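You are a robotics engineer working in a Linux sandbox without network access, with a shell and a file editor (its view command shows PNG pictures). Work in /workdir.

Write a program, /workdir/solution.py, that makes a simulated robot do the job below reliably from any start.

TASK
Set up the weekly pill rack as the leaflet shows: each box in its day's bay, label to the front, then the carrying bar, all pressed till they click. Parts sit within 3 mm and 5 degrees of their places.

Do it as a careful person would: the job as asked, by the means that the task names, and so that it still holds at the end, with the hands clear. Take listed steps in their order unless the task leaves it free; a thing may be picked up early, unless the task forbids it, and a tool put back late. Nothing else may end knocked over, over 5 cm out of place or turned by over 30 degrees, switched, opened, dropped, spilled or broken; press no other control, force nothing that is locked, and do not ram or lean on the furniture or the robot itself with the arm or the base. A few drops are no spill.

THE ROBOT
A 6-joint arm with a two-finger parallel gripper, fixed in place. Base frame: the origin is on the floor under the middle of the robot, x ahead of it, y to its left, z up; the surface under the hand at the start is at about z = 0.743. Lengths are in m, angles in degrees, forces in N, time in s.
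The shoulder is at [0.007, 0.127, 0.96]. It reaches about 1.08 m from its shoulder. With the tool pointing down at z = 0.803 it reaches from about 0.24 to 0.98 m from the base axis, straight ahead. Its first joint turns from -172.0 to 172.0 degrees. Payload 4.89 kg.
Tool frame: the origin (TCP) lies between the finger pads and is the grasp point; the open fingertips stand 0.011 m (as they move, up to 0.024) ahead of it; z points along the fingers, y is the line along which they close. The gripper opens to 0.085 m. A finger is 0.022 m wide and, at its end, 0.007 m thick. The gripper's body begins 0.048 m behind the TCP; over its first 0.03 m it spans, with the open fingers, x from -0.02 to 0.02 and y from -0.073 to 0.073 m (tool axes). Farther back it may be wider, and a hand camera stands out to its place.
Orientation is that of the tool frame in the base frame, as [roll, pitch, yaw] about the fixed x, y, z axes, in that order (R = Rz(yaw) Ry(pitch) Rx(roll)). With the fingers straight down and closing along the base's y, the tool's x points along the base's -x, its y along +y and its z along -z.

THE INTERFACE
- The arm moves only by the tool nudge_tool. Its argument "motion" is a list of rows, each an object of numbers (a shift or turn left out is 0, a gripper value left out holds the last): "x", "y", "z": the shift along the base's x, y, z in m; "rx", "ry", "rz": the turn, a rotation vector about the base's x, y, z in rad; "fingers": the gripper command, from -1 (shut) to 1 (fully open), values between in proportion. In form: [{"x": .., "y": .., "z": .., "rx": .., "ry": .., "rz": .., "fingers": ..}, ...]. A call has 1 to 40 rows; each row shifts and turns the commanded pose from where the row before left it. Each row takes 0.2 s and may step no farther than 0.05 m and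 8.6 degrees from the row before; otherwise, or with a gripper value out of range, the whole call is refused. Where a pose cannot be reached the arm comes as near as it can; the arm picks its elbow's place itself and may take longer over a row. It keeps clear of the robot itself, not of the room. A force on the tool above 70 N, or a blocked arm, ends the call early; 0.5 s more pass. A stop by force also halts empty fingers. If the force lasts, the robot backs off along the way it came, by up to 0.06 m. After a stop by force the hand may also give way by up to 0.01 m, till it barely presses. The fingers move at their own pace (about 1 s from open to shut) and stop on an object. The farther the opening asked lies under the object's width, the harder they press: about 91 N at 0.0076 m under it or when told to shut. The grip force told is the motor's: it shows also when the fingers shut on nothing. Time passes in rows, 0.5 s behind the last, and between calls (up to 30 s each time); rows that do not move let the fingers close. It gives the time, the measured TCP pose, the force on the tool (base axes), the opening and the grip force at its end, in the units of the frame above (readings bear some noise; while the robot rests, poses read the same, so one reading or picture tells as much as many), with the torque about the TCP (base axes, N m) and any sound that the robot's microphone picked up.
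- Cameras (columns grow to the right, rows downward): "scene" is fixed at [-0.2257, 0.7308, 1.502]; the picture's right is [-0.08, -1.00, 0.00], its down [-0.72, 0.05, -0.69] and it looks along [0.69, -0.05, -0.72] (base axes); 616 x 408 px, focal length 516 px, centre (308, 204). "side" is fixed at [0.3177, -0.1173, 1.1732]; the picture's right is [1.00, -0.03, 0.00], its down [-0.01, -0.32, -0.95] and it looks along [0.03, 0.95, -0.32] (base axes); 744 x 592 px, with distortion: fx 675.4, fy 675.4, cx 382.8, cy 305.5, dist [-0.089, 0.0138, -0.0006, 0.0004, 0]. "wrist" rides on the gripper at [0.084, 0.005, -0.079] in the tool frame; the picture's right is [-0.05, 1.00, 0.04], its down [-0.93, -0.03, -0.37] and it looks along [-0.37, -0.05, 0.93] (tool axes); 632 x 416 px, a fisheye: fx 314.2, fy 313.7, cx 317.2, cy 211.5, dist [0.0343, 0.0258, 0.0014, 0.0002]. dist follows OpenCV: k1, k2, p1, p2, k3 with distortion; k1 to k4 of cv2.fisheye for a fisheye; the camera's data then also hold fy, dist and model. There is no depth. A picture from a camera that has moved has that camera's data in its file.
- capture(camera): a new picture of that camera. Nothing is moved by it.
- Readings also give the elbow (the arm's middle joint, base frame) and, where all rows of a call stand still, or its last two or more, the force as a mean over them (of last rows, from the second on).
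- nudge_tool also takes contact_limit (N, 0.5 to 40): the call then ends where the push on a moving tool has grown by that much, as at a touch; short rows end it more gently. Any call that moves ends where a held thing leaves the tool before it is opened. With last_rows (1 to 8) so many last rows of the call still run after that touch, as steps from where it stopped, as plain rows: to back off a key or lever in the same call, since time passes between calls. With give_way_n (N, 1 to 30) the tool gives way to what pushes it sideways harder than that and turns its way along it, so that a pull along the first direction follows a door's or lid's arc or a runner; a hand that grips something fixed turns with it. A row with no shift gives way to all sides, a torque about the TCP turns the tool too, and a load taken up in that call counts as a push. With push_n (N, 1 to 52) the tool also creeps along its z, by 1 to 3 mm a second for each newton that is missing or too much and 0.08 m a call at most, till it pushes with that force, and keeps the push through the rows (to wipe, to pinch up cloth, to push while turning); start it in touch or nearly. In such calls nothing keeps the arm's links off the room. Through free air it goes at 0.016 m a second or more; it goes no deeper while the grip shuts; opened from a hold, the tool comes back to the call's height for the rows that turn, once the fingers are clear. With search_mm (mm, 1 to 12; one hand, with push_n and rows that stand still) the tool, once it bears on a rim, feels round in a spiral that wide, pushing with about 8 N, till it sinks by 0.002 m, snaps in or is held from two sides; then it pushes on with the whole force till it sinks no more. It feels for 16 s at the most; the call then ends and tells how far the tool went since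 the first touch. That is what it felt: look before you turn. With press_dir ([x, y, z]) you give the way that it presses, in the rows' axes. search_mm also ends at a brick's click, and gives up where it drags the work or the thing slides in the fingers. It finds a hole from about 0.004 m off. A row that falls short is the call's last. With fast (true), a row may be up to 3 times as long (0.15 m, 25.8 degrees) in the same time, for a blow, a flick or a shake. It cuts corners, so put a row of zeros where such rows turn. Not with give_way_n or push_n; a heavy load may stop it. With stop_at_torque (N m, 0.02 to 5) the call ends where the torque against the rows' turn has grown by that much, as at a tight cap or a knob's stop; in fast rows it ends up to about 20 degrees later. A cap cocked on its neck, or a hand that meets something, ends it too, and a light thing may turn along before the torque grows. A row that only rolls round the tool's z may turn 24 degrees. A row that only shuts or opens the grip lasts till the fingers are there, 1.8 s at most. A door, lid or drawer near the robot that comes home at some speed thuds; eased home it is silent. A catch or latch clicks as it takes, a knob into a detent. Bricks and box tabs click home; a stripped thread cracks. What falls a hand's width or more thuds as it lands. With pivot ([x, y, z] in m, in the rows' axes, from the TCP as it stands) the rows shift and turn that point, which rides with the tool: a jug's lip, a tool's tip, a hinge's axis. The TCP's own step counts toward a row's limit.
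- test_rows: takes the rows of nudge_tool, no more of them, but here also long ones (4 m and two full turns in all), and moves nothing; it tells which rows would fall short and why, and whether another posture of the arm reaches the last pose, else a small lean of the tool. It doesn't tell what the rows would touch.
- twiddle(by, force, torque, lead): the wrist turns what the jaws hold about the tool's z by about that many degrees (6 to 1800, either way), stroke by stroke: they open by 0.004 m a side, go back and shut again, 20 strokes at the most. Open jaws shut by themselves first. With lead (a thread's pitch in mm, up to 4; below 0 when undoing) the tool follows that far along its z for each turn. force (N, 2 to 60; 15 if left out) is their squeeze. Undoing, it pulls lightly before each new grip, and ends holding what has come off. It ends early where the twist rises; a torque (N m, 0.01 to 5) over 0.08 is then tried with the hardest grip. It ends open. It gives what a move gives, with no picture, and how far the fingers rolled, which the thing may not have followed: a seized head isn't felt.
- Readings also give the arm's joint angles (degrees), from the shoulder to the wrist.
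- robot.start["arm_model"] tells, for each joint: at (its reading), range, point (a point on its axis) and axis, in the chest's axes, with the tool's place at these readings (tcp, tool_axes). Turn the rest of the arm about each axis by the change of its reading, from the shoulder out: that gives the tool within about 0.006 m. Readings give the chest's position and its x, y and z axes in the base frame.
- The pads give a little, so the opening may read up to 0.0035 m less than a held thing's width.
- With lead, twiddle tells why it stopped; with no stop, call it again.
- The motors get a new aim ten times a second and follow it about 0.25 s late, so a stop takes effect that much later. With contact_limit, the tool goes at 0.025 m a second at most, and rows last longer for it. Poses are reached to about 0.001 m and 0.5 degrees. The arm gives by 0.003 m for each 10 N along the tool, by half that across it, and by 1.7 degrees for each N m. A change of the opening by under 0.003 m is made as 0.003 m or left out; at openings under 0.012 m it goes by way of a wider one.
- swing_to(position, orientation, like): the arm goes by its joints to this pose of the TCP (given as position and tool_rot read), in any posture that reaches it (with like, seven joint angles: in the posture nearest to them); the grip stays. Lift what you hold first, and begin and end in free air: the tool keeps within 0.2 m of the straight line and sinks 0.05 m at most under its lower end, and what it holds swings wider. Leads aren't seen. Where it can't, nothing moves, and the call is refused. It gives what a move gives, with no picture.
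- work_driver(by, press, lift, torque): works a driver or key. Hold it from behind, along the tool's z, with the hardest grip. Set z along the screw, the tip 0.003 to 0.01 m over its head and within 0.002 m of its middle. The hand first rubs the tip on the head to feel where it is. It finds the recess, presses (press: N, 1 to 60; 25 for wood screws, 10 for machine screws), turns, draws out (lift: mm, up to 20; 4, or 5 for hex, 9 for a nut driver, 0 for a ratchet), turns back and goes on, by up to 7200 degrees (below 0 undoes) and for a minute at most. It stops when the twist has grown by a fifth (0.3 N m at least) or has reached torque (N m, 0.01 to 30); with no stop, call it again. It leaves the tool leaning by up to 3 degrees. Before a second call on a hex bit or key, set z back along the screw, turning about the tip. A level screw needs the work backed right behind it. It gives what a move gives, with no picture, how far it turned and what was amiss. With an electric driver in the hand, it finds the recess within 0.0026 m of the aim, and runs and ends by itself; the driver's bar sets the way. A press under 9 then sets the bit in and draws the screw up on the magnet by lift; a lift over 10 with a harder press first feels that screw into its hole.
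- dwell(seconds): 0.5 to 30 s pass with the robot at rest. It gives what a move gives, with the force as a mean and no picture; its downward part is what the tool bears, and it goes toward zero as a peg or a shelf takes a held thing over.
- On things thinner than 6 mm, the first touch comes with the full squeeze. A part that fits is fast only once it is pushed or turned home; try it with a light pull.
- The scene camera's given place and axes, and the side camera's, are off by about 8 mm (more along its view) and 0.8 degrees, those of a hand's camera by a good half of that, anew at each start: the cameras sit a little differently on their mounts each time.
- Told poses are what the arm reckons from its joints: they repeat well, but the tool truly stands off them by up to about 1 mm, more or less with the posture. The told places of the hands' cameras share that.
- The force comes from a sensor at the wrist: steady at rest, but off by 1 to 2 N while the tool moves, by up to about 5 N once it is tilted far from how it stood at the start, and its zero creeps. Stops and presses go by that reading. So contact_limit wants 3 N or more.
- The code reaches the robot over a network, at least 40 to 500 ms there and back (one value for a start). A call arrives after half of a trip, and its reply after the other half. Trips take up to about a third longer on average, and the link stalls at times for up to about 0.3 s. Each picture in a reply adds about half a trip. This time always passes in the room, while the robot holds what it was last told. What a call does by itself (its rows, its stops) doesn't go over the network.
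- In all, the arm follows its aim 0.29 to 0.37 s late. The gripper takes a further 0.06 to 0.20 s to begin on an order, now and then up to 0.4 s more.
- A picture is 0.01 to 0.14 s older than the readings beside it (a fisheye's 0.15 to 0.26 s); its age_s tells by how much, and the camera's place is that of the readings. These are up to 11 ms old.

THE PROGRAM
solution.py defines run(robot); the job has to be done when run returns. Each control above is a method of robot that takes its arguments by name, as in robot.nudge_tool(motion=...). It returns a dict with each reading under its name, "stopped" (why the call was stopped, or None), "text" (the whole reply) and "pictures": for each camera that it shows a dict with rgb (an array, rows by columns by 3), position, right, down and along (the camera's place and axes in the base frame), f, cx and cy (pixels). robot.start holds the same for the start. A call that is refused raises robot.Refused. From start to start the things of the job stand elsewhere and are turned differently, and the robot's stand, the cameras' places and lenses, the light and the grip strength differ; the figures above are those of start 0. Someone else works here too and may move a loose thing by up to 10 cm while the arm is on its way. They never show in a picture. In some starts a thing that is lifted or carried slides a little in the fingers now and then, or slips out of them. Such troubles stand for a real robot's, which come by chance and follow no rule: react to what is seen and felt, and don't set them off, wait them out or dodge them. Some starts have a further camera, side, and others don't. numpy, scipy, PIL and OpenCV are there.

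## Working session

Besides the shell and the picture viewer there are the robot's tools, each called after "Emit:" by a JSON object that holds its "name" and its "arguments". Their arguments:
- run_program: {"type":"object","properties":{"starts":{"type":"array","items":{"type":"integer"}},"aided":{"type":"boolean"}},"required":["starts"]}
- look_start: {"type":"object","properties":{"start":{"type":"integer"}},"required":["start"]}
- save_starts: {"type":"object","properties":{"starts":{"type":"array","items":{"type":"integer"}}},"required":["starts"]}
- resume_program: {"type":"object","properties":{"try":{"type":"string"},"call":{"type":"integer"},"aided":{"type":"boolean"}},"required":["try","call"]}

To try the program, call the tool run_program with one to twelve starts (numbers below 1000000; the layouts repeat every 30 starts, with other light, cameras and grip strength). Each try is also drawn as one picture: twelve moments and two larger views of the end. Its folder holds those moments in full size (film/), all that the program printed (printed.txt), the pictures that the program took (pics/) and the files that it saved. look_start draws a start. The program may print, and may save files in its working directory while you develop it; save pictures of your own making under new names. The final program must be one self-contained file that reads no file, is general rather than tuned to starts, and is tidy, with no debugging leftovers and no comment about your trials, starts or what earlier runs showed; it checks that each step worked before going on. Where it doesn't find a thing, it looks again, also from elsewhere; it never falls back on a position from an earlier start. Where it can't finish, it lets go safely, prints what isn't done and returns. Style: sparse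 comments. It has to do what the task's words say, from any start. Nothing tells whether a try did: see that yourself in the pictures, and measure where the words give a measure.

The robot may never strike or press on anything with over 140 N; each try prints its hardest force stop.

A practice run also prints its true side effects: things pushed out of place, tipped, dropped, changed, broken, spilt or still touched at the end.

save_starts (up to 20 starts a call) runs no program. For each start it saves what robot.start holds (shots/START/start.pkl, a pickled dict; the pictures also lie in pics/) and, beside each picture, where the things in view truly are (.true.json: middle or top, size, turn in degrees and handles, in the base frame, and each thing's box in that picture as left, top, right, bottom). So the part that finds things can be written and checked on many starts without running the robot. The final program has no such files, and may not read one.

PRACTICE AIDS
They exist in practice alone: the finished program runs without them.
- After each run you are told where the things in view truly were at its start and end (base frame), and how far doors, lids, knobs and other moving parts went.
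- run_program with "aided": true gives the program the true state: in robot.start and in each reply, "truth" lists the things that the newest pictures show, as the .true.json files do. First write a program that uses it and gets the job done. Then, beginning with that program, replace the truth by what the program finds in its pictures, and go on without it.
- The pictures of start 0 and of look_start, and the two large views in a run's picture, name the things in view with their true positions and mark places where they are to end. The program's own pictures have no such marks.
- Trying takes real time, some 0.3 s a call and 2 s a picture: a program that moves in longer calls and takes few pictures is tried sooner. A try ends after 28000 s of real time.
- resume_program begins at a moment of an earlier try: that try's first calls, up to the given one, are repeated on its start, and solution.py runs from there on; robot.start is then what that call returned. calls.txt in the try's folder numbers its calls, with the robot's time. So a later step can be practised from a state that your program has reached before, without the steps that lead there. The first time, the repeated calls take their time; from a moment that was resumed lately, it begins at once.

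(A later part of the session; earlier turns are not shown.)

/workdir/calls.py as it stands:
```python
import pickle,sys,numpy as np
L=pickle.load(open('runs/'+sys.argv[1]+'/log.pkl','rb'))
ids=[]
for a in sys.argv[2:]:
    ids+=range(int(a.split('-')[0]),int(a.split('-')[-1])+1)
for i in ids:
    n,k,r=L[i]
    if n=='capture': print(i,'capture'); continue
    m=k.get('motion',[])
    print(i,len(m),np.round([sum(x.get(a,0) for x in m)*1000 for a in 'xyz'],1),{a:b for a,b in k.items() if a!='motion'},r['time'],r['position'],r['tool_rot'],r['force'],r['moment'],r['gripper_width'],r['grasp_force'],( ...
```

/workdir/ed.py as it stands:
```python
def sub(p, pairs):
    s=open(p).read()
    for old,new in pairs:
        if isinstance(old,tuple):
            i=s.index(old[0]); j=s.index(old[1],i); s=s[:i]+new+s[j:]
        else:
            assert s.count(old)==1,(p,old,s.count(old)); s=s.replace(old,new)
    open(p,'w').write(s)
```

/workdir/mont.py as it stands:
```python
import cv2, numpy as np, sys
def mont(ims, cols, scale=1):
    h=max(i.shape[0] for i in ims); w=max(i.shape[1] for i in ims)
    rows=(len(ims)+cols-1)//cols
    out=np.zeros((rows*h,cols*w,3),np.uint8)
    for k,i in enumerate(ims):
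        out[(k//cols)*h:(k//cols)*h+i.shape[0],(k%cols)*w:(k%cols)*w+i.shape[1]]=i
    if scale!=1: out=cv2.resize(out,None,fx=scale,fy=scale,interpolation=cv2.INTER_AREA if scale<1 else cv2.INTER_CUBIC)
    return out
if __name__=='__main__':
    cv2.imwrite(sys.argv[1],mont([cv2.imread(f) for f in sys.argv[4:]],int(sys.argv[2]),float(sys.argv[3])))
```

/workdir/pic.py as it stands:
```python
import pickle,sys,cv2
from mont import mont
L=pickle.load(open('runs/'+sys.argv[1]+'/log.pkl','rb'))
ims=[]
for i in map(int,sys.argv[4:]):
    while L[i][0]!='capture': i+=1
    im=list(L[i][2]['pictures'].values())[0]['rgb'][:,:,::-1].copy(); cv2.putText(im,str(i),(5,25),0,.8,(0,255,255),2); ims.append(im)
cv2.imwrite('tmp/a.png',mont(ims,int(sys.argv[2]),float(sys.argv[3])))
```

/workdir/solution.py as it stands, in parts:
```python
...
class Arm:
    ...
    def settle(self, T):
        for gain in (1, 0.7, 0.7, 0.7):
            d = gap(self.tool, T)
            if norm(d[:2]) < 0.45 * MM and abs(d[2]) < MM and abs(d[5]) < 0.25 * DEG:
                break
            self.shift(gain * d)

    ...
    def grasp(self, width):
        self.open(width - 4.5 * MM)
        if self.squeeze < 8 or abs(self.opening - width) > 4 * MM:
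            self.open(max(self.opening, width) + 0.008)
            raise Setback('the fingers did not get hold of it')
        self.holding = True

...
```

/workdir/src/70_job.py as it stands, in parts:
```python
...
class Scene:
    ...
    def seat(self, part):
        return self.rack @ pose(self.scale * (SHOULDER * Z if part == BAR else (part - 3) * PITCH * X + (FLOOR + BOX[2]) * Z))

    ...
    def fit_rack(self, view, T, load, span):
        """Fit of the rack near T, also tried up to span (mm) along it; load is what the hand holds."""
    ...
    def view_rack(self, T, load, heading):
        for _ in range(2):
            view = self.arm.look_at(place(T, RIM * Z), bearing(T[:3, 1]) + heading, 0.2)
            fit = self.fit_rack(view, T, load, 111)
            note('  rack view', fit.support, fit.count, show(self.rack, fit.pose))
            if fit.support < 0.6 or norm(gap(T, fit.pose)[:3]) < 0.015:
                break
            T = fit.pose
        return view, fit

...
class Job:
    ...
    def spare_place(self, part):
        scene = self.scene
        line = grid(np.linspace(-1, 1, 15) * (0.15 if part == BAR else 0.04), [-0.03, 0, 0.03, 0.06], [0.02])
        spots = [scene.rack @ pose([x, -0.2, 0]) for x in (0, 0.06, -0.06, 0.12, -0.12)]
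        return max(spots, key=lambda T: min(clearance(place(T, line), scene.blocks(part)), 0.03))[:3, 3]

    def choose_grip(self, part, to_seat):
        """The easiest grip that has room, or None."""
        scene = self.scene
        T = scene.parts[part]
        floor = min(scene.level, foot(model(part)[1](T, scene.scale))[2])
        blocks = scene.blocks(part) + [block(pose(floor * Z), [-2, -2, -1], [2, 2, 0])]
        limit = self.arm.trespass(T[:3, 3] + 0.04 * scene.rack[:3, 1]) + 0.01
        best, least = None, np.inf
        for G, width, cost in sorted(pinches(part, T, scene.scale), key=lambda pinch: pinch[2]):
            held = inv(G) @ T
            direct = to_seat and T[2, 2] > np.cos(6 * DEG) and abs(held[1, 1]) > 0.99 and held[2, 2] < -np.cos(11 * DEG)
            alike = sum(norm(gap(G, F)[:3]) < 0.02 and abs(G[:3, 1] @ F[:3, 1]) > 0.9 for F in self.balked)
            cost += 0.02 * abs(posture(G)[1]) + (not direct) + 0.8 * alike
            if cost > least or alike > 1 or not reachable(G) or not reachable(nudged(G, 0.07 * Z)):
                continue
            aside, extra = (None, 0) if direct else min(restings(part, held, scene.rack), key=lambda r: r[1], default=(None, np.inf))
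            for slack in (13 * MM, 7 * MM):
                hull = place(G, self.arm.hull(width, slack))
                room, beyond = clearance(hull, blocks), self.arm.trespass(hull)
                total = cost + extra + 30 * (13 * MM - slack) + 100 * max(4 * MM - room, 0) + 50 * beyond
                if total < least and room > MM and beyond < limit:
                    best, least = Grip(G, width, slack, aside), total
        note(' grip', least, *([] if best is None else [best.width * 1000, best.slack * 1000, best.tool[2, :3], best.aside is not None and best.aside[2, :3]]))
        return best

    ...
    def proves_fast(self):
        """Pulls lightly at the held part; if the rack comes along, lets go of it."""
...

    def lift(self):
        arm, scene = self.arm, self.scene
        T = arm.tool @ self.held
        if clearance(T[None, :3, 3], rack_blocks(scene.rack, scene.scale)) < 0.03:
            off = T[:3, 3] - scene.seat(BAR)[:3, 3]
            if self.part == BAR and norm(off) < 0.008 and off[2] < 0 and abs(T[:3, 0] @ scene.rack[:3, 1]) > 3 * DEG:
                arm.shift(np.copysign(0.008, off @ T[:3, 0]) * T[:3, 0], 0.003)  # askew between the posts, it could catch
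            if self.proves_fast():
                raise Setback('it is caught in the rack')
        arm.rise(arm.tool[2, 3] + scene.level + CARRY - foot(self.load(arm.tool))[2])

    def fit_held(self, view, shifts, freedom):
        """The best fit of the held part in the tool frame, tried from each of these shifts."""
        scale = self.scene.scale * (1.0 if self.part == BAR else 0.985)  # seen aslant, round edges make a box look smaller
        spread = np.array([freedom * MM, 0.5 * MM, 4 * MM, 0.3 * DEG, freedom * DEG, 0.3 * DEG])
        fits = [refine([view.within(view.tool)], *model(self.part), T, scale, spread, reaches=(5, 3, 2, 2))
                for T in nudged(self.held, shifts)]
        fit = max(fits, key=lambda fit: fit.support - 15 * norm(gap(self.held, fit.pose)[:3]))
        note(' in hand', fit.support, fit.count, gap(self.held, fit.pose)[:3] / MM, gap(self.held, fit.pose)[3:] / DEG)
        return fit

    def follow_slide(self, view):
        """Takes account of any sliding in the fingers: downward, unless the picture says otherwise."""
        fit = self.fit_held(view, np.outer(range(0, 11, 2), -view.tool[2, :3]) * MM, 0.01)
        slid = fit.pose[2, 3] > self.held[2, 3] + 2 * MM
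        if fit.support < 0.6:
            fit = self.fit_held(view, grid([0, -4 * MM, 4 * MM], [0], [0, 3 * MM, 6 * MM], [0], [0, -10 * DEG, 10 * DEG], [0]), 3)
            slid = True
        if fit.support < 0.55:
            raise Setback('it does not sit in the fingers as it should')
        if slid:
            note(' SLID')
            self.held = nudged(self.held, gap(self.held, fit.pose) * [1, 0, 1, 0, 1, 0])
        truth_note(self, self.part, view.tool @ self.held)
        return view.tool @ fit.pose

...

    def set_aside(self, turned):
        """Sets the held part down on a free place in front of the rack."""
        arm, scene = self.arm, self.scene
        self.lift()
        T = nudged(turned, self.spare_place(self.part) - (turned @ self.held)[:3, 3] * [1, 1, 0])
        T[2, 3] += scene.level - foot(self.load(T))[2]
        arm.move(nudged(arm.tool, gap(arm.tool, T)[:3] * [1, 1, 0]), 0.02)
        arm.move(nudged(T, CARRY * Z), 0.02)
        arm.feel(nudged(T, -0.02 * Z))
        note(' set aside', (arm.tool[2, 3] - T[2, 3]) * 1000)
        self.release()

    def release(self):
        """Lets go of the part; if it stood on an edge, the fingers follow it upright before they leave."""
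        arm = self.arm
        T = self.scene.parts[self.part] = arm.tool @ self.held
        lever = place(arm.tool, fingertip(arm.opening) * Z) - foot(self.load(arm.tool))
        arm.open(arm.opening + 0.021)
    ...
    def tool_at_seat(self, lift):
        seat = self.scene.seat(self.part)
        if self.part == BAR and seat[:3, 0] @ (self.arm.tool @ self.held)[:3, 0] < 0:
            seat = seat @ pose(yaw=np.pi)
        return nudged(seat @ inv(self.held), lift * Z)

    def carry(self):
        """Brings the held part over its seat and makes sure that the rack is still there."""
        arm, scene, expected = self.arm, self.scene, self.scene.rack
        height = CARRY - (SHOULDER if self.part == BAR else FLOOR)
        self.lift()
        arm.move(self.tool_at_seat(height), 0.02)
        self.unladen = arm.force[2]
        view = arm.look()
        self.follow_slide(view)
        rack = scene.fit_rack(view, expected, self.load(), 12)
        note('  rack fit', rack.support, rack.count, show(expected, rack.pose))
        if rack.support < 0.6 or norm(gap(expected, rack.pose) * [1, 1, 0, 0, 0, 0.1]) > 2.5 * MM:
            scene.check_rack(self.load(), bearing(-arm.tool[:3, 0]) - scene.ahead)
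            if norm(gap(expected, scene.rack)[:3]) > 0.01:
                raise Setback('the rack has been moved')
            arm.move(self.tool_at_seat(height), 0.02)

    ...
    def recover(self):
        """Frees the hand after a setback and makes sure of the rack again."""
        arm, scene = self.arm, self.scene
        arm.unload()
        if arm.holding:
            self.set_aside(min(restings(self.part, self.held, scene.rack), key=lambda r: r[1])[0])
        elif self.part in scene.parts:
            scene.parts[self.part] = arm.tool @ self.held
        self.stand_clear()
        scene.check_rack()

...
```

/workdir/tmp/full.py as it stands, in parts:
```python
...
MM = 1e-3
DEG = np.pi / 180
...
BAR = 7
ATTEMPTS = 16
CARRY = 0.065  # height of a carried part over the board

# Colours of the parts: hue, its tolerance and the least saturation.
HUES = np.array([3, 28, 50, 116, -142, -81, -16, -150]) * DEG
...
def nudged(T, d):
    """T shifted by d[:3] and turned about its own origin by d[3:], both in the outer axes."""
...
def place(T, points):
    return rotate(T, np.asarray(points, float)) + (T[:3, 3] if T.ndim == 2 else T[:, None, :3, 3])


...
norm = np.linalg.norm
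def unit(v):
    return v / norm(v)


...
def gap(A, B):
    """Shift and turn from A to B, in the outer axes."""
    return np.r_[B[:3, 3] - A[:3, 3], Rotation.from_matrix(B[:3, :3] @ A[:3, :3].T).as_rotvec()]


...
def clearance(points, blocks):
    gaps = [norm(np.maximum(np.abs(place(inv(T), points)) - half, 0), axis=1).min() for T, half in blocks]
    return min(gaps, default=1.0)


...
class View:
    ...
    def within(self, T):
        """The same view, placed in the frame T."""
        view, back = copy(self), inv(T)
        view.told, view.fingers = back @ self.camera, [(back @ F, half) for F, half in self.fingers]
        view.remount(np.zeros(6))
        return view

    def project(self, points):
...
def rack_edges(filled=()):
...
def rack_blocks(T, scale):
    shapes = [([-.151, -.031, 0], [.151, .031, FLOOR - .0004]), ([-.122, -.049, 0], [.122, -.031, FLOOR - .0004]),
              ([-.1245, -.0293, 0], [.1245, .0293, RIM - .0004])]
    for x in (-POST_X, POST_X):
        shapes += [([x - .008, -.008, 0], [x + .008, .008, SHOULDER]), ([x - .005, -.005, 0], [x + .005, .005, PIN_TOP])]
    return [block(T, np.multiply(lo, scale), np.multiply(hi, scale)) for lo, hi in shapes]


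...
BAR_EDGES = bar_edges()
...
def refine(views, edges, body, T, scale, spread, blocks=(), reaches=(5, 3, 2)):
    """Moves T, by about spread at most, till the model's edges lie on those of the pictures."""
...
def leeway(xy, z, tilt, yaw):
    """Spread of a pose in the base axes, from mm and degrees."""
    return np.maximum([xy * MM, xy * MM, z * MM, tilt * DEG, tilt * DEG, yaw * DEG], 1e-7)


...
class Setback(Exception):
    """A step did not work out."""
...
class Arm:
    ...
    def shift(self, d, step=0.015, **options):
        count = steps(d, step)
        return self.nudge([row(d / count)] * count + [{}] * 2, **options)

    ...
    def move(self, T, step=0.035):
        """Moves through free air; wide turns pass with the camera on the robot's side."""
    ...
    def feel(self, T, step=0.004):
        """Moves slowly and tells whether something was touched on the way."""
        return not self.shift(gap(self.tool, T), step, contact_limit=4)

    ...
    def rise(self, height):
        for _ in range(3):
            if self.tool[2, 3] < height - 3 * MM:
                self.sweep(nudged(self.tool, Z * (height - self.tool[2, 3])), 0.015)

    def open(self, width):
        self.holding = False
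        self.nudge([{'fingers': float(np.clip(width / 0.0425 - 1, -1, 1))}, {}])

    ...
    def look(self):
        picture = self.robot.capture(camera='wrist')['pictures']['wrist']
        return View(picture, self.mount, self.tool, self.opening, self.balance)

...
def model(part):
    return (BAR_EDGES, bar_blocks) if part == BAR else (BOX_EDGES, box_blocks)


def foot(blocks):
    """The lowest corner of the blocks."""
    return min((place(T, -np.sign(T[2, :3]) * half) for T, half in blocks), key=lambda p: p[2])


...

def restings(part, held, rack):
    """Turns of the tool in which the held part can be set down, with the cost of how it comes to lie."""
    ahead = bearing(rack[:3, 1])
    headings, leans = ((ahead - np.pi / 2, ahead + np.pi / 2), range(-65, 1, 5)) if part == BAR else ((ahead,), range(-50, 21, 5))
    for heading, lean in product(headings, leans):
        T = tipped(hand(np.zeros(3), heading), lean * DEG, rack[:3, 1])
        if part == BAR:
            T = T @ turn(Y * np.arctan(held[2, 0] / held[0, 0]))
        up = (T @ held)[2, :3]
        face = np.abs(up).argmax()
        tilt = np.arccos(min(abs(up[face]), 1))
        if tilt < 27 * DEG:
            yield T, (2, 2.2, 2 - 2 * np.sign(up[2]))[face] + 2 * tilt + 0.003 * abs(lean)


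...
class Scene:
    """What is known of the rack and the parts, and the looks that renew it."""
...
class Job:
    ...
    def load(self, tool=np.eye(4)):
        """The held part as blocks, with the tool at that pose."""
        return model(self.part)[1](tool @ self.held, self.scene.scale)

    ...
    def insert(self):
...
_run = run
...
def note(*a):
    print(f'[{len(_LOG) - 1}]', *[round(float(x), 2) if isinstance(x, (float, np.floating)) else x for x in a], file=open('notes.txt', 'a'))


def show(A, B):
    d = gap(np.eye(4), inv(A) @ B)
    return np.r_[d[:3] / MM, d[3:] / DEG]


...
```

View /workdir/runs/020_start14001/film.png

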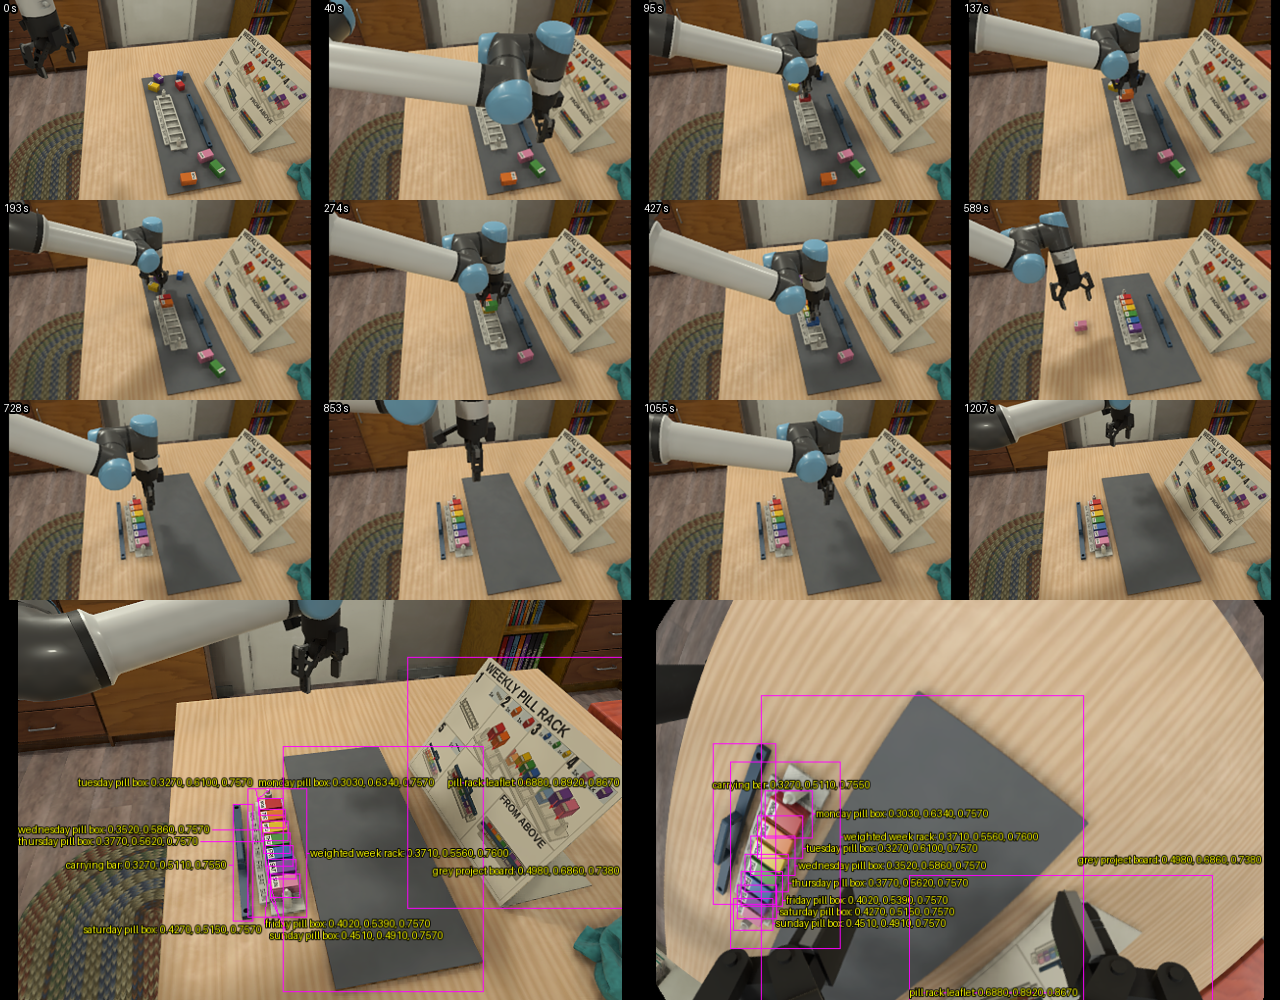

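```bash
cd /workdir && python calls.py 020_start14001 353-366 | cut -c1-215; python pic.py 020_start14001 3 0.7 344 347 354 357 369 377
```

```text
353 2 [0 0 0] {} 685.8 [0.5554, 0.7243, 0.7836] [-179.7, 0.2, -45.0] [0.1, -0.4, 0.8] [0.06, -0.01, 0.02] 0.013 40.6  
354 capture
355 8 [ 0.   0.  65.2] {} 688.5 [0.5557, 0.7244, 0.8481] [-179.6, 0.2, -45.1] [0.3, -0.2, -0.1] [0.03, 0.05, -0.01] 0.013 53.6  
356 9 [-87.9 -68.9  -0.7] {} 691.0 [0.4688, 0.6567, 0.8496] [-179.3, 0.0, -44.1] [5.9, 4.1, 3.5] [0.32, -0.17, -0.06] 0.0133 54.2  
357 capture
358 14 [-140.2 -144.8    0. ] {} 695.9 [0.3279, 0.5104, 0.8475] [179.7, 0.0, -44.0] [0.2, 0.1, 0.8] [0.02, 0.03, 0.02] 0.0133 54.4  
359 13 [0.3 0.7 0.4] {} 699.2 [0.3274, 0.5109, 0.8476] [-179.8, 0.0, -122.6] [0.9, 0.0, 0.7] [0.03, 0.13, 0.02] 0.0133 54.1  
360 16 [1.2 1.  0.6] {} 703.1 [0.3291, 0.5124, 0.8472] [179.9, 0.0, 135.7] [0.4, 0.2, 0.9] [-0.01, 0.05, -0.01] 0.0133 53.9  
361 23 [ -0.5  -0.5 -84. ] {'contact_limit': 4} 706.8 [0.3291, 0.5129, 0.7972] [179.9, 0.0, 135.7] [-0.2, 0.0, 1.4] [0.03, -0.04, -0.01] 0.0133 54.6 stopped in row 15: the force on the tool changed by as much  
362 2 [0 0 0] {} 708.3 [0.3291, 0.5129, 0.7972] [179.9, 0.0, 135.7] [-0.3, 0.2, 1.2] [-0.02, -0.03, 0.01] 0.0349 0.1  
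363 3 [ 0.  0. -0.] {} 709.6 [0.3291, 0.5129, 0.7972] [179.9, 0.0, 135.7] [-0.4, 0.2, 0.8] [-0.01, -0.05, 0.01] 0.0349 0.1  
364 7 [-0. -0. 35.] {} 711.8 [0.3288, 0.5125, 0.8316] [179.9, 0.0, 135.7] [0.4, -0.2, 0.1] [0.06, 0.05, -0.01] 0.0349 0.0  
365 6 [ 0.   0.  40.8] {} 713.7 [0.3286, 0.5126, 0.8727] [179.9, 0.0, 135.7] [-0.3, -0.8, 0.3] [0.14, -0.05, -0.01] 0.0349 0.1  
366 2 [0 0 0] {} 715.6 [0.3286, 0.5126, 0.8726] [179.9, 0.0, 135.7] [-0.3, -0.9, 0.2] [0.14, -0.04, -0.01] 0.0853 0.0  
```

View /workdir/tmp/a.png

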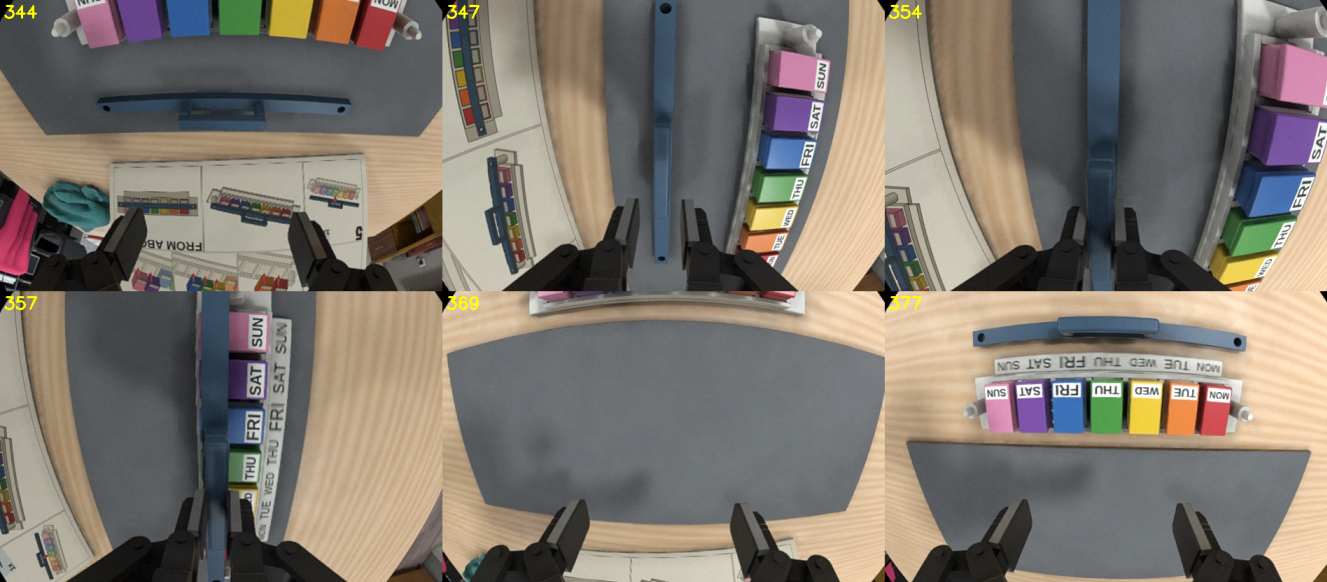

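```bash
cd /workdir && cat src/*.py rec.py > tmp/full.py; cat > replay.py <<'E'
import sys,pickle,glob,os,io,contextlib
sys.path.insert(0,'tmp')
import full
from full import *
full.note=full.truth_note=lambda *a:None
class Fake:
    Refused=RuntimeError
    def __init__(s,L): s.L=L; s.i=0; s.start=L[0][2]
    def __getattr__(s,n):
        def f(**k):
            s.i+=1
            if s.i>=len(s.L) or s.L[s.i][0]!=n or (s.i>380 and len(s.L)>600): raise KeyboardInterrupt
            return s.L[s.i][2]
        return f
fs=Job.follow_slide; fr=Scene.fit_rack
def hook(self,view):
    v=copy(view); v.rgb=v.rgb.astype(np.float16)
    OUT.append((self.arm.robot.i,self.part,self.held.copy(),self.scene.scale,v)); return fs(self,view)
def hook2(self,view,T,load,span):
    if len(self.seated)==7 or len(RK)%5==0:
        v=copy(view); v.rgb=v.rgb.astype(np.float16)
        RK.append((self.arm.robot.i,set(self.seated),self.rack.copy(),self.scale,v,T,load,span))
    else: RK.append(None)
    return fr(self,view,T,load,span)
Job.follow_slide=hook; Scene.fit_rack=hook2
for d in sys.argv[1:]:
    OUT=[];RK=[]
    r=Fake(pickle.load(open(d+'/log.pkl','rb')))
    try:
        with contextlib.redirect_stdout(io.StringIO()): full._run(r)
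    except KeyboardInterrupt: pass
    print(d,r.i,len(r.L),len(OUT),flush=True); pickle.dump((OUT,[x for x in RK if x]),open(d+'/held.pkl','wb'))
E
ls -d runs/020* runs/017_start{130,695,59,43} | OMP_NUM_THREADS=1 xargs -P2 -n8 python replay.py | tr '\n' ';'
```

```text
runs/017_start130 277 298 23;runs/017_start43 266 267 23;runs/020_start14001 381 608 24;runs/020_start3008 322 323 23;runs/017_start59 307 308 24;runs/020_start4029 337 338 23;runs/017_start695 306 307 24;runs/020_start5021 288 289 23;runs/020_start10007 365 366 24;runs/020_start6012 270 271 23;runs/020_start7004 311 312 23;runs/020_start11028 321 322 23;runs/020_start12019 258 259 23;runs/020_start8025 278 279 23;runs/020_start9016 296 297 23;runs/020_start13010 315 316 24;
```

```bash
cd /workdir && cat > t_slide.py <<'E'
import sys,pickle,glob,time
sys.path.insert(0,'tmp')
import full
from full import *
rows=[]
for f in sorted(glob.glob('runs/*/held.pkl')):
    for i,part,held,scale,v in pickle.load(open(f,'rb'))[0]:
        v.rgb=v.rgb.astype(np.float32)
        sc=scale*(1.0 if part==BAR else .985)
        spread=np.array([.01*MM,.5*MM,4*MM,.3*DEG,.01*DEG,.3*DEG])
        fits=[refine([v.within(v.tool)],*model(part),T,sc,spread,reaches=(5,3,2,2)) for T in nudged(held,np.outer(range(0,29 if part==BAR else 17,2),-v.tool[2,:3])*MM)]
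        dz=np.array([gap(held,x.pose)[2]/MM for x in fits]); su=np.array([x.support for x in fits])
        b=su.argmax(); o=np.where(abs(dz-dz[b])>5,su,0).argmax()
        rows.append((f.split('/')[1][9:],i,part,round(dz[b],1),round(su[b],2),round(dz[o],1),round(su[o],2)))
print('bar',[r[3:] for r in rows if r[2]==7].__repr__().replace('np.float64','').replace('(','').replace('))',';').replace(')','').replace(',',''))
B=[r for r in rows if r[2]<7]
print(len(B),np.percentile([r[4]-r[6] for r in B],[0,2,10,50]))
for r in B:
    if abs(r[3])>2 or r[4]-r[6]<.1: print(*r,end='; ')
E
python t_slide.py
```

```text
bar [0.3 0.88 0.3 0.88; 5.9 0.77 5.2 0.74; 1.0 0.94 23.2 0.38; 5.8 0.93 -1.5 0.62; 1.7 0.84 15.0 0.47; 1.3 0.75 10.9 0.5; 0.5 0.91 25.9 0.48; 0.7 0.81 20.9 0.54; 5.1 0.92 22.6 0.56; 0.8 0.88 6.6 0.6; -0.7 0.83 5.8 0.63; 2.0 0.88 10.4 0.75; 0.3 0.82 22.1 0.65; 0.6 0.88 12.9 0.62; -1.7 0.71 9.0 0.39; -0.8 0.81 7.3 0.54; 0.3 0.76 13.5 0.36; 0.6 0.86 20.0 0.4; -1.5 0.49 -6.7 0.44; 0.4 0.84 18.4 0.65; -4.4 0.85 4.3 0.54; 0.9 0.73 25.2 0.18; 1.4 0.77 11.7 0.46; 0.5 0.88 -0.2 0.84; 5.7 0.86 5.6 0.78; 0.1 0.87 12.7 0.64; -0.3 0.85 6.4 0.62; 0.1 0.83 13.5 0.58; 0.0 0.75 12.2 0.51; 1.0 0.94 14.4 0.52; -0.3 0.88 14.3 0.5; 0.7 0.89 29.1 0.44; 0.7 0.95 8.3 0.54;]
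340 [0.14 0.22 0.32 0.49]
43 40 0 2.4 0.94 10.5 0.39; 59 162 4 5.0 0.88 -0.1 0.61; 11028 62 0 2.2 0.91 9.9 0.42; 11028 95 1 2.1 0.99 11.7 0.35; 11028 207 4 2.1 0.89 12.1 0.45; 12019 155 4 3.6 0.91 11.3 0.43; 13010 199 4 3.1 0.87 11.7 0.34; 5021 43 0 3.2 0.95 12.6 0.38; 5021 141 3 2.4 0.99 7.6 0.37; 5021 176 4 2.5 0.94 10.5 0.3; 5021 209 5 2.8 0.75 17.6 0.28; 6012 217 6 -2.3 0.92 4.5 0.37; 6012 220 6 -2.2 0.73 5.8 0.47; 
```

```bash
cd /workdir && cat > t_s2.py <<'E'
import sys,pickle,glob,time
sys.path.insert(0,'tmp')
from full import *
from mont import mont
O=pickle.load(open('runs/020_start14001/held.pkl','rb'))[0]
ims=[]
for i,part,held,scale,v in O[-2:]:
    v.rgb=v.rgb.astype(np.float32); w=v.within(v.tool)
    for sp in ([.01*MM,.5*MM,4*MM,.3*DEG,.01*DEG,.3*DEG],[2*MM,3*MM,4*MM,5*DEG,2*DEG,1*DEG]):
        fits=[refine([w],*model(part),T,scale,np.array(sp),reaches=(5,3,2,2)) for T in nudged(held,np.outer(range(0,29,2),-v.tool[2,:3])*MM)]
        print(i,[(round(float(gap(held,f.pose)[2]/MM)),round(f.support,2)) for f in fits])
        b=max(fits,key=lambda f:f.support); print(gap(held,b.pose)/[MM,MM,MM,DEG,DEG,DEG])
    im=cv2.resize(np.clip(v.rgb*1.5,0,255)[:,:,::-1].astype(np.uint8),None,fx=2,fy=2)
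    ims.append(im[:,450:800].copy())
    for p in w.project(place(b.pose,BAR_EDGES.points*scale)): cv2.circle(im,tuple(map(int,2*p+.5)),1,(0,255,255),-1)
    ims.append(im[:,450:800])
cv2.imwrite('tmp/a.png',mont(ims,4,0.9))
E
python t_s2.py
```

```text
354 [(1, 0.86), (1, 0.86), (1, 0.86), (1, 0.86), (1, 0.86), (1, 0.86), (1, 0.86), (1, 0.86), (1, 0.86), (1, 0.86), (1, 0.86), (18, 0.4), (20, 0.4), (25, 0.39), (27, 0.38)]
[ 0.   -0.03  0.57  0.2  -0.    0.  ]
354 [(-2, 0.88), (-3, 0.88), (-2, 0.83), (-2, 0.83), (-2, 0.83), (-2, 0.88), (-2, 0.88), (-2, 0.84), (0, 0.79), (1, 0.78), (0, 0.71), (14, 0.48), (21, 0.38), (23, 0.39), (27, 0.38)]
[-0.16 -0.13 -2.33  0.66 -1.84  0.03]
357 [(-7, 0.44), (-7, 0.44), (-6, 0.46), (-5, 0.43), (-2, 0.49), (-1, 0.49), (10, 0.29), (10, 0.27), (12, 0.26), (21, 0.31), (21, 0.39), (22, 0.37), (24, 0.35), (23, 0.36), (24, 0.35)]
[ 0.   -0.18 -1.52  0.45  0.   -0.18]
357 [(0, 0.49), (-3, 0.51), (0, 0.5), (1, 0.51), (1, 0.5), (9, 0.62), (7, 0.58), (10, 0.37), (11, 0.38), (11, 0.38), (21, 0.47), (21, 0.47), (10, 0.59), (21, 0.47), (21, 0.46)]
[ 1.88 -2.38  9.39  3.77  0.95  0.11]
```

View /workdir/tmp/a.png

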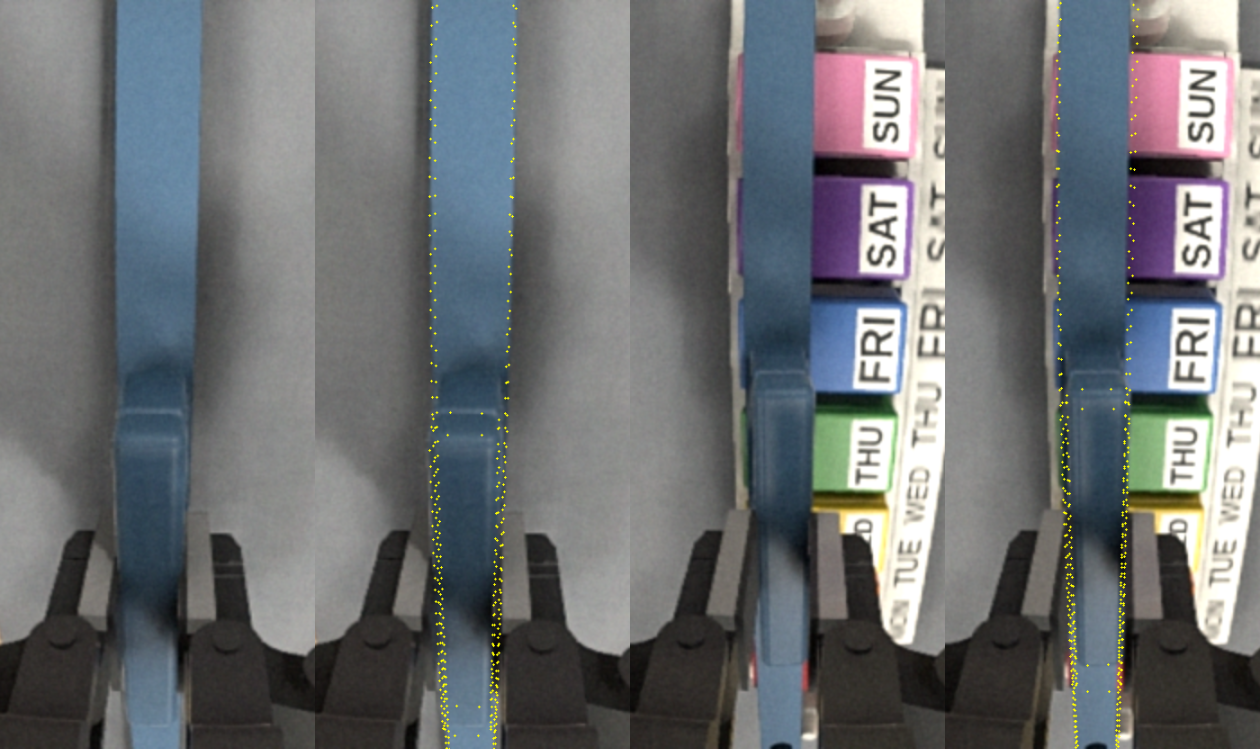

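```bash
cd /workdir && python - <<'E'
from ed import sub
sub('src/10_geometry.py',[("CARRY = 0.065  # height of a carried part over the board\n","CARRY = 0.065  # height of a carried part over the board\nSLIDE = 0.027  # how far a part can slide and still be held\n")])
sub('src/65_grips.py',[
("def restings(part, held, rack):","def restings(part, tool, held, rack):"),
("+ 2 * tilt + 0.003 * abs(lean)","+ 2 * tilt + 0.003 * abs(lean) + 0.01 * norm(gap(tool, T)[3:])"),
])
sub('src/70_job.py',[
("min(restings(part, held, scene.rack)","min(restings(part, G, held, scene.rack)"),
("            fit = self.fit_rack(view, T, load, 111)\n",
'''            fit = self.fit_rack(view, T, load, 111)
            if fit.support < 0.6 and not load:
                off_board = refine([view], rack_edges(self.seated), self.loaded_rack, T, self.scale, leeway(5, 8, 0, 2),
                                   reaches=(9, 7, 5, 3, 2))
                fit = off_board if off_board.support > 0.8 else fit
'''),
(("    def lift(self):","    def fit_held"),
'''    def hoist(self, extra=0.0):
        self.arm.rise(self.arm.tool[2, 3] + self.scene.level + CARRY + extra - foot(self.load(self.arm.tool))[2])

    def lift(self, doubt=0.0):
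        """Lifts the held part clear of everything; doubt is how much lower than thought it may hang."""
        arm, scene = self.arm, self.scene
        T = arm.tool @ self.held
        if clearance(T[None, :3, 3], rack_blocks(scene.rack, scene.scale)) < 0.03 + doubt:
            off = T[:3, 3] - scene.seat(BAR)[:3, 3]
            if self.part == BAR and norm(off) < 0.008 and off[2] < 0 and abs(T[:3, 0] @ scene.rack[:3, 1]) > 3 * DEG:
                arm.shift(np.copysign(0.008, off @ T[:3, 0]) * T[:3, 0], 0.003)  # askew between the posts, it could catch
            if self.proves_fast():
                raise Setback('it is caught in the rack')
        self.hoist(doubt)

'''),
("fit.support - 15 * norm(gap(self.held, fit.pose)[:3]))","fit.support - min(15 * norm(gap(self.held, fit.pose)[:3]), 0.1))"),
("np.outer(range(0, 11, 2), -view.tool[2, :3]) * MM, 0.01)","np.outer(np.arange(0, SLIDE, 2 * MM), -view.tool[2, :3]), 0.01)"),
(("    def set_aside(self","        arm.move(nudged(T, CARRY * Z), 0.02)"),
'''    def set_aside(self, turned, doubt=0.0):
        """Sets the held part down on a free place in front of the rack."""
        arm, scene = self.arm, self.scene
        self.lift(doubt)
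        T = nudged(turned, self.spare_place(self.part) - (turned @ self.held)[:3, 3] * [1, 1, 0])
        T[2, 3] += scene.level - foot(self.load(T))[2]
        over = nudged(arm.tool, gap(arm.tool, T)[:3] * [1, 1, 0])
        if arm.feel(over, 0.01):
            arm.rise(over[2, 3] + SLIDE)
            arm.move(nudged(over, SLIDE * Z), 0.02)
'''),
(("        self.lift()\n        arm.move(self.tool_at_seat(height), 0.02)","        rack = scene.fit_rack("),
'''        self.lift()
        self.follow_slide(arm.look())
        self.hoist()
        start, free = arm.tool, arm.force
        arm.move(self.tool_at_seat(height), 0.02)
        note('  carried', arm.force - free)
        if norm(arm.force - free) > 4:
            arm.shift(0.02 * unit(gap(arm.tool, start)[:3] + 0.01 * Z), 0.005)
            raise Setback('it met something on its way')
        self.unladen = arm.force[2]
        view = arm.look()
        self.follow_slide(view)
        self.hoist()
'''),
("self.set_aside(min(restings(self.part, self.held, scene.rack), key=lambda r: r[1])[0])","self.set_aside(min(restings(self.part, arm.tool, self.held, scene.rack), key=lambda r: r[1])[0], SLIDE)"),
])
E
cat src/*.py rec.py > tmp/full.py; cat > t_s3.py <<'E'
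import sys,pickle,glob,time
sys.path.insert(0,'tmp')
from full import *
R=pickle.load(open('runs/020_start14001/held.pkl','rb'))[1]
for i,seated,rack,scale,v,T,load,span in R[-5:]:
    v.rgb=v.rgb.astype(np.float32); s=Scene(None); s.rack,s.scale,s.seated=rack,scale,seated
    f=refine([v], rack_edges(s.seated), s.loaded_rack, T, s.scale, leeway(5, 8, 0, 2),reaches=(9, 7, 5, 3, 2))
    print(i,show(rack,T),f.support,show(rack,f.pose))
d=[]
for f in sorted(glob.glob('runs/*/held.pkl')):
    L=pickle.load(open(f.replace('held','log'),'rb')); ids=[o[0] for o in pickle.load(open(f,'rb'))[0]]
    for a,b in zip(ids,ids[1:]):
        if 'fingers' in L[a-1][1]['motion'][0] and b-a<6: d.append(norm(np.subtract(L[b-1][2]['force'],L[a+1][2]['force'])))
print(len(d),np.sort(d)[-8:])
E
python t_s3.py
```

```text
236 [-0.  0.  0. -0. -0.  0.] 0.5496688741721855 [ 0.16 -0.09 -1.1   0.   -0.   -0.03]
338 [-0.  0.  0. -0. -0. -0.] 0.9760479041916168 [-0.01  0.14  0.22 -0.   -0.    0.08]
369 [-0.  0.  0. -0. -0. -0.] 0.0 [-0.  0.  0. -0. -0. -0.]
373 [   2. -132.    0.   -0.   -0.   -0.] 0.9702380952380952 [   0.19 -129.99   -8.24    0.      0.      0.51]
377 [  -0. -132.    0.   -0.   -0.   -0.] 0.9583333333333334 [   0.1  -130.24   -8.3     0.      0.      0.49]
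128 [1.12 1.12 1.14 1.14 1.24 1.36 1.56 7.93]
```

```bash
cd /workdir && sed -i 's/if norm(arm.force - free) > 4:/if norm(arm.force - free) > 3.5:/' src/70_job.py && cat > h3.py <<'E'


# harness: long slides that stay in the fingers
_n = {}
_carry, _follow = Job.carry, Job.follow_slide


def _slid(self):
    arm = self.arm
    k = _n[self.part] = _n.get(self.part, 0) + 1
    mode = int(self.scene.scale * 1e6) % 2
    if (self.part == BAR and k <= 2 - mode) or (self.part in (1, 4) and k == 1):
        width, old = arm.opening, self.held.copy()
        note('FAKE SLIDE', mode, k)
        arm.open(width + 0.008)
        arm.settle(nudged(arm.tool, Z * (0.021 if self.part == BAR else 0.011)))
        arm.grasp(width)
        if self.part == BAR and mode == 0 and k == 1:
            def skip(view):
                del self.follow_slide
            self.follow_slide = skip
        _carry(self)
        if self.part == BAR and mode == 1:
            self.held = old
    else:
        _carry(self)


Job.carry = _slid
E
cat src/*.py rec.py h3.py > solution.py; rm -rf runs/00* runs/01[0-6]*
```

```text
(no output)
```

Emit:
{"name": "run_program", "arguments": {"starts": [21,27,28,29], "aided": true}}

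```text
start 21: the program ran to its end; ended at 758 s after 369 calls; force stops 0; side effects: none; picture: runs/021_start21/film.png
truly, at the start (base frame, m): monday pill box middle [0.392, 0.851, 0.757], turned -121.0 degrees; tuesday pill box middle [0.656, 0.463, 0.757], turned 132.0 degrees; wednesday pill box middle [0.3, 0.772, 0.757], turned -84.0 degrees; thursday pill box middle [0.716, 0.548, 0.757], turned 67.0 degrees; friday pill box middle [0.351, 0.92, 0.757], turned -159.0 degrees; saturday pill box middle [0.281, 0.836, 0.757], turned 73.0 degrees; sunday pill box middle [0.662, 0.569, 0.757], turned -34.0 degrees; carrying bar middle [0.555, 0.725, 0.763], turned 135.0 degrees; weighted week rack middle [0.46, 0.648, 0.768], turned -44.0 degrees; grey project board middle [0.497, 0.686, 0.738], turned -44.0 degrees
truly, at the end (base frame, m): monday pill box middle [0.399, 0.728, 0.765], turned -47.0 degrees; tuesday pill box middle [0.423, 0.703, 0.765], turned -46.0 degrees; wednesday pill box middle [0.447, 0.678, 0.765], turned -46.0 degrees; thursday pill box middle [0.47, 0.653, 0.765], turned -46.0 degrees; friday pill box middle [0.494, 0.629, 0.765], turned -46.0 degrees; saturday pill box middle [0.518, 0.604, 0.765], turned -45.0 degrees; sunday pill box middle [0.542, 0.579, 0.765], turned -46.0 degrees; carrying bar middle [0.47, 0.653, 0.804], turned 134.0 degrees; weighted week rack middle [0.464, 0.647, 0.768], turned -46.0 degrees; grey project board middle [0.498, 0.686, 0.738], turned -44.0 degrees; pill rack leaflet middle [0.688, 0.892, 0.867], turned -40.0 degrees
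Tuesday box: it slipped out of the fingers
Wednesday box: it is no longer where it was seen
carrying bar: it did not go into its place
carrying bar: it is caught in the rack
All seven boxes and the carrying bar have clicked home.

start 27: the program ran to its end; ended at 659 s after 322 calls; force stops 0; side effects: none; picture: runs/021_start27/film.png
truly, at the start (base frame, m): monday pill box middle [0.752, 0.508, 0.764], turned -28.0 degrees; tuesday pill box middle [0.647, 0.429, 0.764], turned 64.0 degrees; wednesday pill box middle [0.683, 0.522, 0.764], turned 119.0 degrees; thursday pill box middle [0.383, 0.825, 0.764], turned -58.0 degrees; friday pill box middle [0.268, 0.762, 0.764], turned -55.0 degrees; saturday pill box middle [0.334, 0.738, 0.764], turned -14.0 degrees; sunday pill box middle [0.33, 0.862, 0.764], turned -53.0 degrees; carrying bar middle [0.579, 0.681, 0.77], turned -27.0 degrees; weighted week rack middle [0.468, 0.591, 0.774], turned -44.0 degrees
truly, at the end (base frame, m): monday pill box middle [0.392, 0.665, 0.771], turned -44.0 degrees; tuesday pill box middle [0.417, 0.64, 0.771], turned -44.0 degrees; wednesday pill box middle [0.443, 0.616, 0.771], turned -44.0 degrees; thursday pill box middle [0.468, 0.592, 0.771], turned -44.0 degrees; friday pill box middle [0.493, 0.568, 0.771], turned -44.0 degrees; saturday pill box middle [0.518, 0.543, 0.771], turned -44.0 degrees; sunday pill box middle [0.544, 0.519, 0.771], turned -44.0 degrees; carrying bar middle [0.468, 0.592, 0.812], turned -44.0 degrees; weighted week rack middle [0.462, 0.585, 0.774], turned -44.0 degrees; grey project board middle [0.509, 0.633, 0.744], turned -44.0 degrees; pill rack leaflet middle [0.7, 0.877, 0.872], turned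 -33.0 degrees
carrying bar: it met something on its way
All seven boxes and the carrying bar have clicked home.

start 28: the program ran to its end; ended at 840 s after 444 calls; force stops 0; side effects: none; picture: runs/021_start28/film.png
truly, at the start (base frame, m): monday pill box middle [0.258, 0.792, 0.758], turned 133.0 degrees; tuesday pill box middle [0.205, 0.837, 0.758], turned -86.0 degrees; wednesday pill box middle [0.271, 0.895, 0.758], turned 105.0 degrees; thursday pill box middle [0.352, 0.879, 0.758], turned 20.0 degrees; friday pill box middle [0.656, 0.614, 0.758], turned 138.0 degrees; saturday pill box middle [0.689, 0.558, 0.758], turned -70.0 degrees; sunday pill box middle [0.654, 0.478, 0.758], turned -100.0 degrees; carrying bar middle [0.515, 0.758, 0.765], turned 141.0 degrees; weighted week rack middle [0.439, 0.664, 0.769], turned -39.0 degrees
truly, at the end (base frame, m): monday pill box middle [0.357, 0.739, 0.766], turned -39.0 degrees; tuesday pill box middle [0.386, 0.716, 0.766], turned -39.0 degrees; wednesday pill box middle [0.415, 0.693, 0.766], turned -39.0 degrees; thursday pill box middle [0.443, 0.67, 0.766], turned -39.0 degrees; friday pill box middle [0.472, 0.647, 0.766], turned -39.0 degrees; saturday pill box middle [0.501, 0.623, 0.766], turned -39.0 degrees; sunday pill box middle [0.529, 0.6, 0.766], turned -39.0 degrees; carrying bar middle [0.443, 0.67, 0.809], turned 141.0 degrees; weighted week rack middle [0.437, 0.662, 0.769], turned -39.0 degrees; grey project board middle [0.471, 0.704, 0.738], turned -39.0 degrees; pill rack leaflet middle [0.605, 0.923, 0.867], turned -34.0 degrees
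Tuesday box: it slipped out of the fingers
Tuesday box: it slipped out of the fingers
carrying bar: it met something on its way
carrying bar: it slipped out of the fingers
All seven boxes and the carrying bar have clicked home.

start 29: the program ran to its end; ended at 632 s after 347 calls; force stops 0; side effects: none; picture: runs/021_start29/film.png
truly, at the start (base frame, m): monday pill box middle [0.251, 0.714, 0.753], turned 124.0 degrees; tuesday pill box middle [0.356, 0.778, 0.753], turned -141.0 degrees; wednesday pill box middle [0.658, 0.538, 0.753], turned 126.0 degrees; thursday pill box middle [0.605, 0.386, 0.753], turned -55.0 degrees; friday pill box middle [0.287, 0.85, 0.753], turned -10.0 degrees; saturday pill box middle [0.666, 0.477, 0.753], turned 74.0 degrees; sunday pill box middle [0.226, 0.774, 0.753], turned 95.0 degrees; carrying bar middle [0.494, 0.706, 0.76], turned 130.0 degrees
truly, at the end (base frame, m): monday pill box middle [0.347, 0.661, 0.761], turned -41.0 degrees; tuesday pill box middle [0.373, 0.638, 0.761], turned -41.0 degrees; wednesday pill box middle [0.399, 0.616, 0.761], turned -41.0 degrees; thursday pill box middle [0.425, 0.593, 0.761], turned -41.0 degrees; friday pill box middle [0.452, 0.57, 0.761], turned -41.0 degrees; saturday pill box middle [0.478, 0.547, 0.761], turned -41.0 degrees; sunday pill box middle [0.504, 0.524, 0.761], turned -41.0 degrees; carrying bar middle [0.425, 0.593, 0.801], turned 139.0 degrees; weighted week rack middle [0.42, 0.586, 0.764], turned -41.0 degrees; grey project board middle [0.455, 0.628, 0.734], turned -41.0 degrees; pill rack leaflet middle [0.646, 0.829, 0.863], turned -32.0 degrees
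Wednesday box: the fingers did not get hold of it
carrying bar: it did not go into its place
carrying bar: it is caught in the rack
All seven boxes and the carrying bar have clicked home.
```

```bash
cd /workdir && for r in 21 27 28 29; do echo == $r; grep -A9 "FAKE" runs/021_start$r/notes.txt | grep "FAKE\|in hand\|SETB\|STOPPED" | sed 's/  */ /g' | cut -c1-52 | tr '\n' '|' | sed 's/|\[[0-9]*\] FAKE/\nFAKE/g'; echo; done; sed -n '/carrying bar/,$p' runs/021_start21/notes.txt | sed -n '/lowered/,$p' | cut -c1-120 | head -9
```

```text
== 21
[71] FAKE SLIDE 1 1|[75] STOPPED stopped in row 5: the held thing left t|[75] SETBACK it slipped out of the fingers
FAKE SLIDE 1 1|[231] in hand 0.92 94 [-0.05 -0.02 12.85] [-0.25 0. |[235] in hand 0.81 83 [ 0. -0.05 -0.32] [-0.13 0. -0|[237] in hand 0.87 89 [-0. 0.19 -0.58] [-0.03 0. -0.
FAKE SLIDE 1 1|[330] in hand 0.79 77 [-0.03 0.71 23.19] [ 0.26 -0. |[333] in hand 0.7 62 [ 0. 0.15 -0.07] [ 0.31 -0. 0.0|
== 27
[66] FAKE SLIDE 0 1|[71] in hand 0.94 79 [ 0. -0.46 9.55] [-0.01 0. -0.0|[75] in hand 0.87 75 [ 0.01 -0.26 0.37] [-0.36 0. -0|[77] in hand 0.86 75 [ 0.01 -0.28 0.49] [-0.28 0. -0
FAKE SLIDE 0 1|[165] in hand 0.95 78 [ 0.01 -0.15 10.25] [0.26 0. 0|[168] in hand 0.91 78 [-0.01 -0.41 0.03] [0.1 0. 0.1|[170] in hand 0.85 70 [ 0.01 -0.36 -0.06] [0.22 0. 0
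FAKE SLIDE 0 1|[266] SETBACK it met something on its way
FAKE SLIDE 0 2|[302] in hand 0.87 62 [ 0. -0.59 20.74] [ 1.55 -0. -|[305] in hand 0.89 70 [-0.01 -0.62 -0.25] [-0.87 -0.|
== 28
[69] FAKE SLIDE 0 1|[74] in hand 0.91 74 [ 0. 0.04 10.36] [0.48 0. 0.1 ]|[76] STOPPED stopped in row 11: the held thing left |[76] SETBACK it slipped out of the fingers
FAKE SLIDE 0 1|[247] in hand 0.91 80 [-0.01 0.24 10.85] [0.46 0. 0.|[251] in hand 0.77 69 [0. 0.26 0.41] [ 0.43 0. -0.1 |[253] in hand 0.74 61 [ 0. -0.13 0.1 ] [ 0.54 0. -0.
FAKE SLIDE 0 1|[346] SETBACK it met something on its way
FAKE SLIDE 0 2|[379] STOPPED stopped in row 6: the held thing left |[379] SETBACK it slipped out of the fingers|
== 29
[73] FAKE SLIDE 1 1|[78] in hand 0.9 76 [-0.1 -0.14 11.74] [ 0.27 0. -0.|[81] in hand 0.98 88 [-0. 0.06 -0.73] [ 0.51 -0. -0.|[83] in hand 0.86 77 [-0.01 0.11 -0.37] [ 0.65 0. -0
FAKE SLIDE 1 1|[201] in hand 0.91 77 [-0. 0.18 10.2 ] [-0.46 -0. -0|[204] in hand 0.9 71 [-0. 0.09 0.25] [-0.2 0. -0.01]|[206] in hand 0.86 72 [ 0. -0.04 0.4 ] [-0.38 0. 0.0
FAKE SLIDE 1 1|[305] in hand 0.91 61 [ 0. 0.01 20.79] [ 0.48 -0. -0|[308] in hand 0.87 60 [ 0.01 -0.23 1.89] [ 0.73 0. -|
[338]  lowered [ -0.15  -0.56 -21.6    0.     0.     0.07] [-0.4 -1.5  3.5]
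[339]  lowered [ -0.15  -0.56 -21.6    0.     0.     0.07] [ 0.  -0.6  0.7]
[340]  lowered [ -0.15  -0.56 -21.6    0.     0.     0.07] [ 0.3 -0.6  0.3]
[342]  SEARCHED [  3.84  -2.46 -20.9   -0.79  -0.42   2.57] [-7.5  3.1  2.2]
[342] SETBACK it did not go into its place
[345] SETBACK it is caught in the rack
[349]   rack view 0.93 155 [ 4.65  2.09  0.   -0.    0.   -2.21]
[355]  examined 0.76 463 [-0.08 -0.39 40.99] [-0. -0.  1.]
[355]  grip 0.03 12.35 13.0 [ 0. -0. -1.] False
```

```bash
cd /workdir && cat src/*.py rec.py > solution.py; rm -rf src_bak3; cp -r src src_bak3
```

```text
(no output)
```

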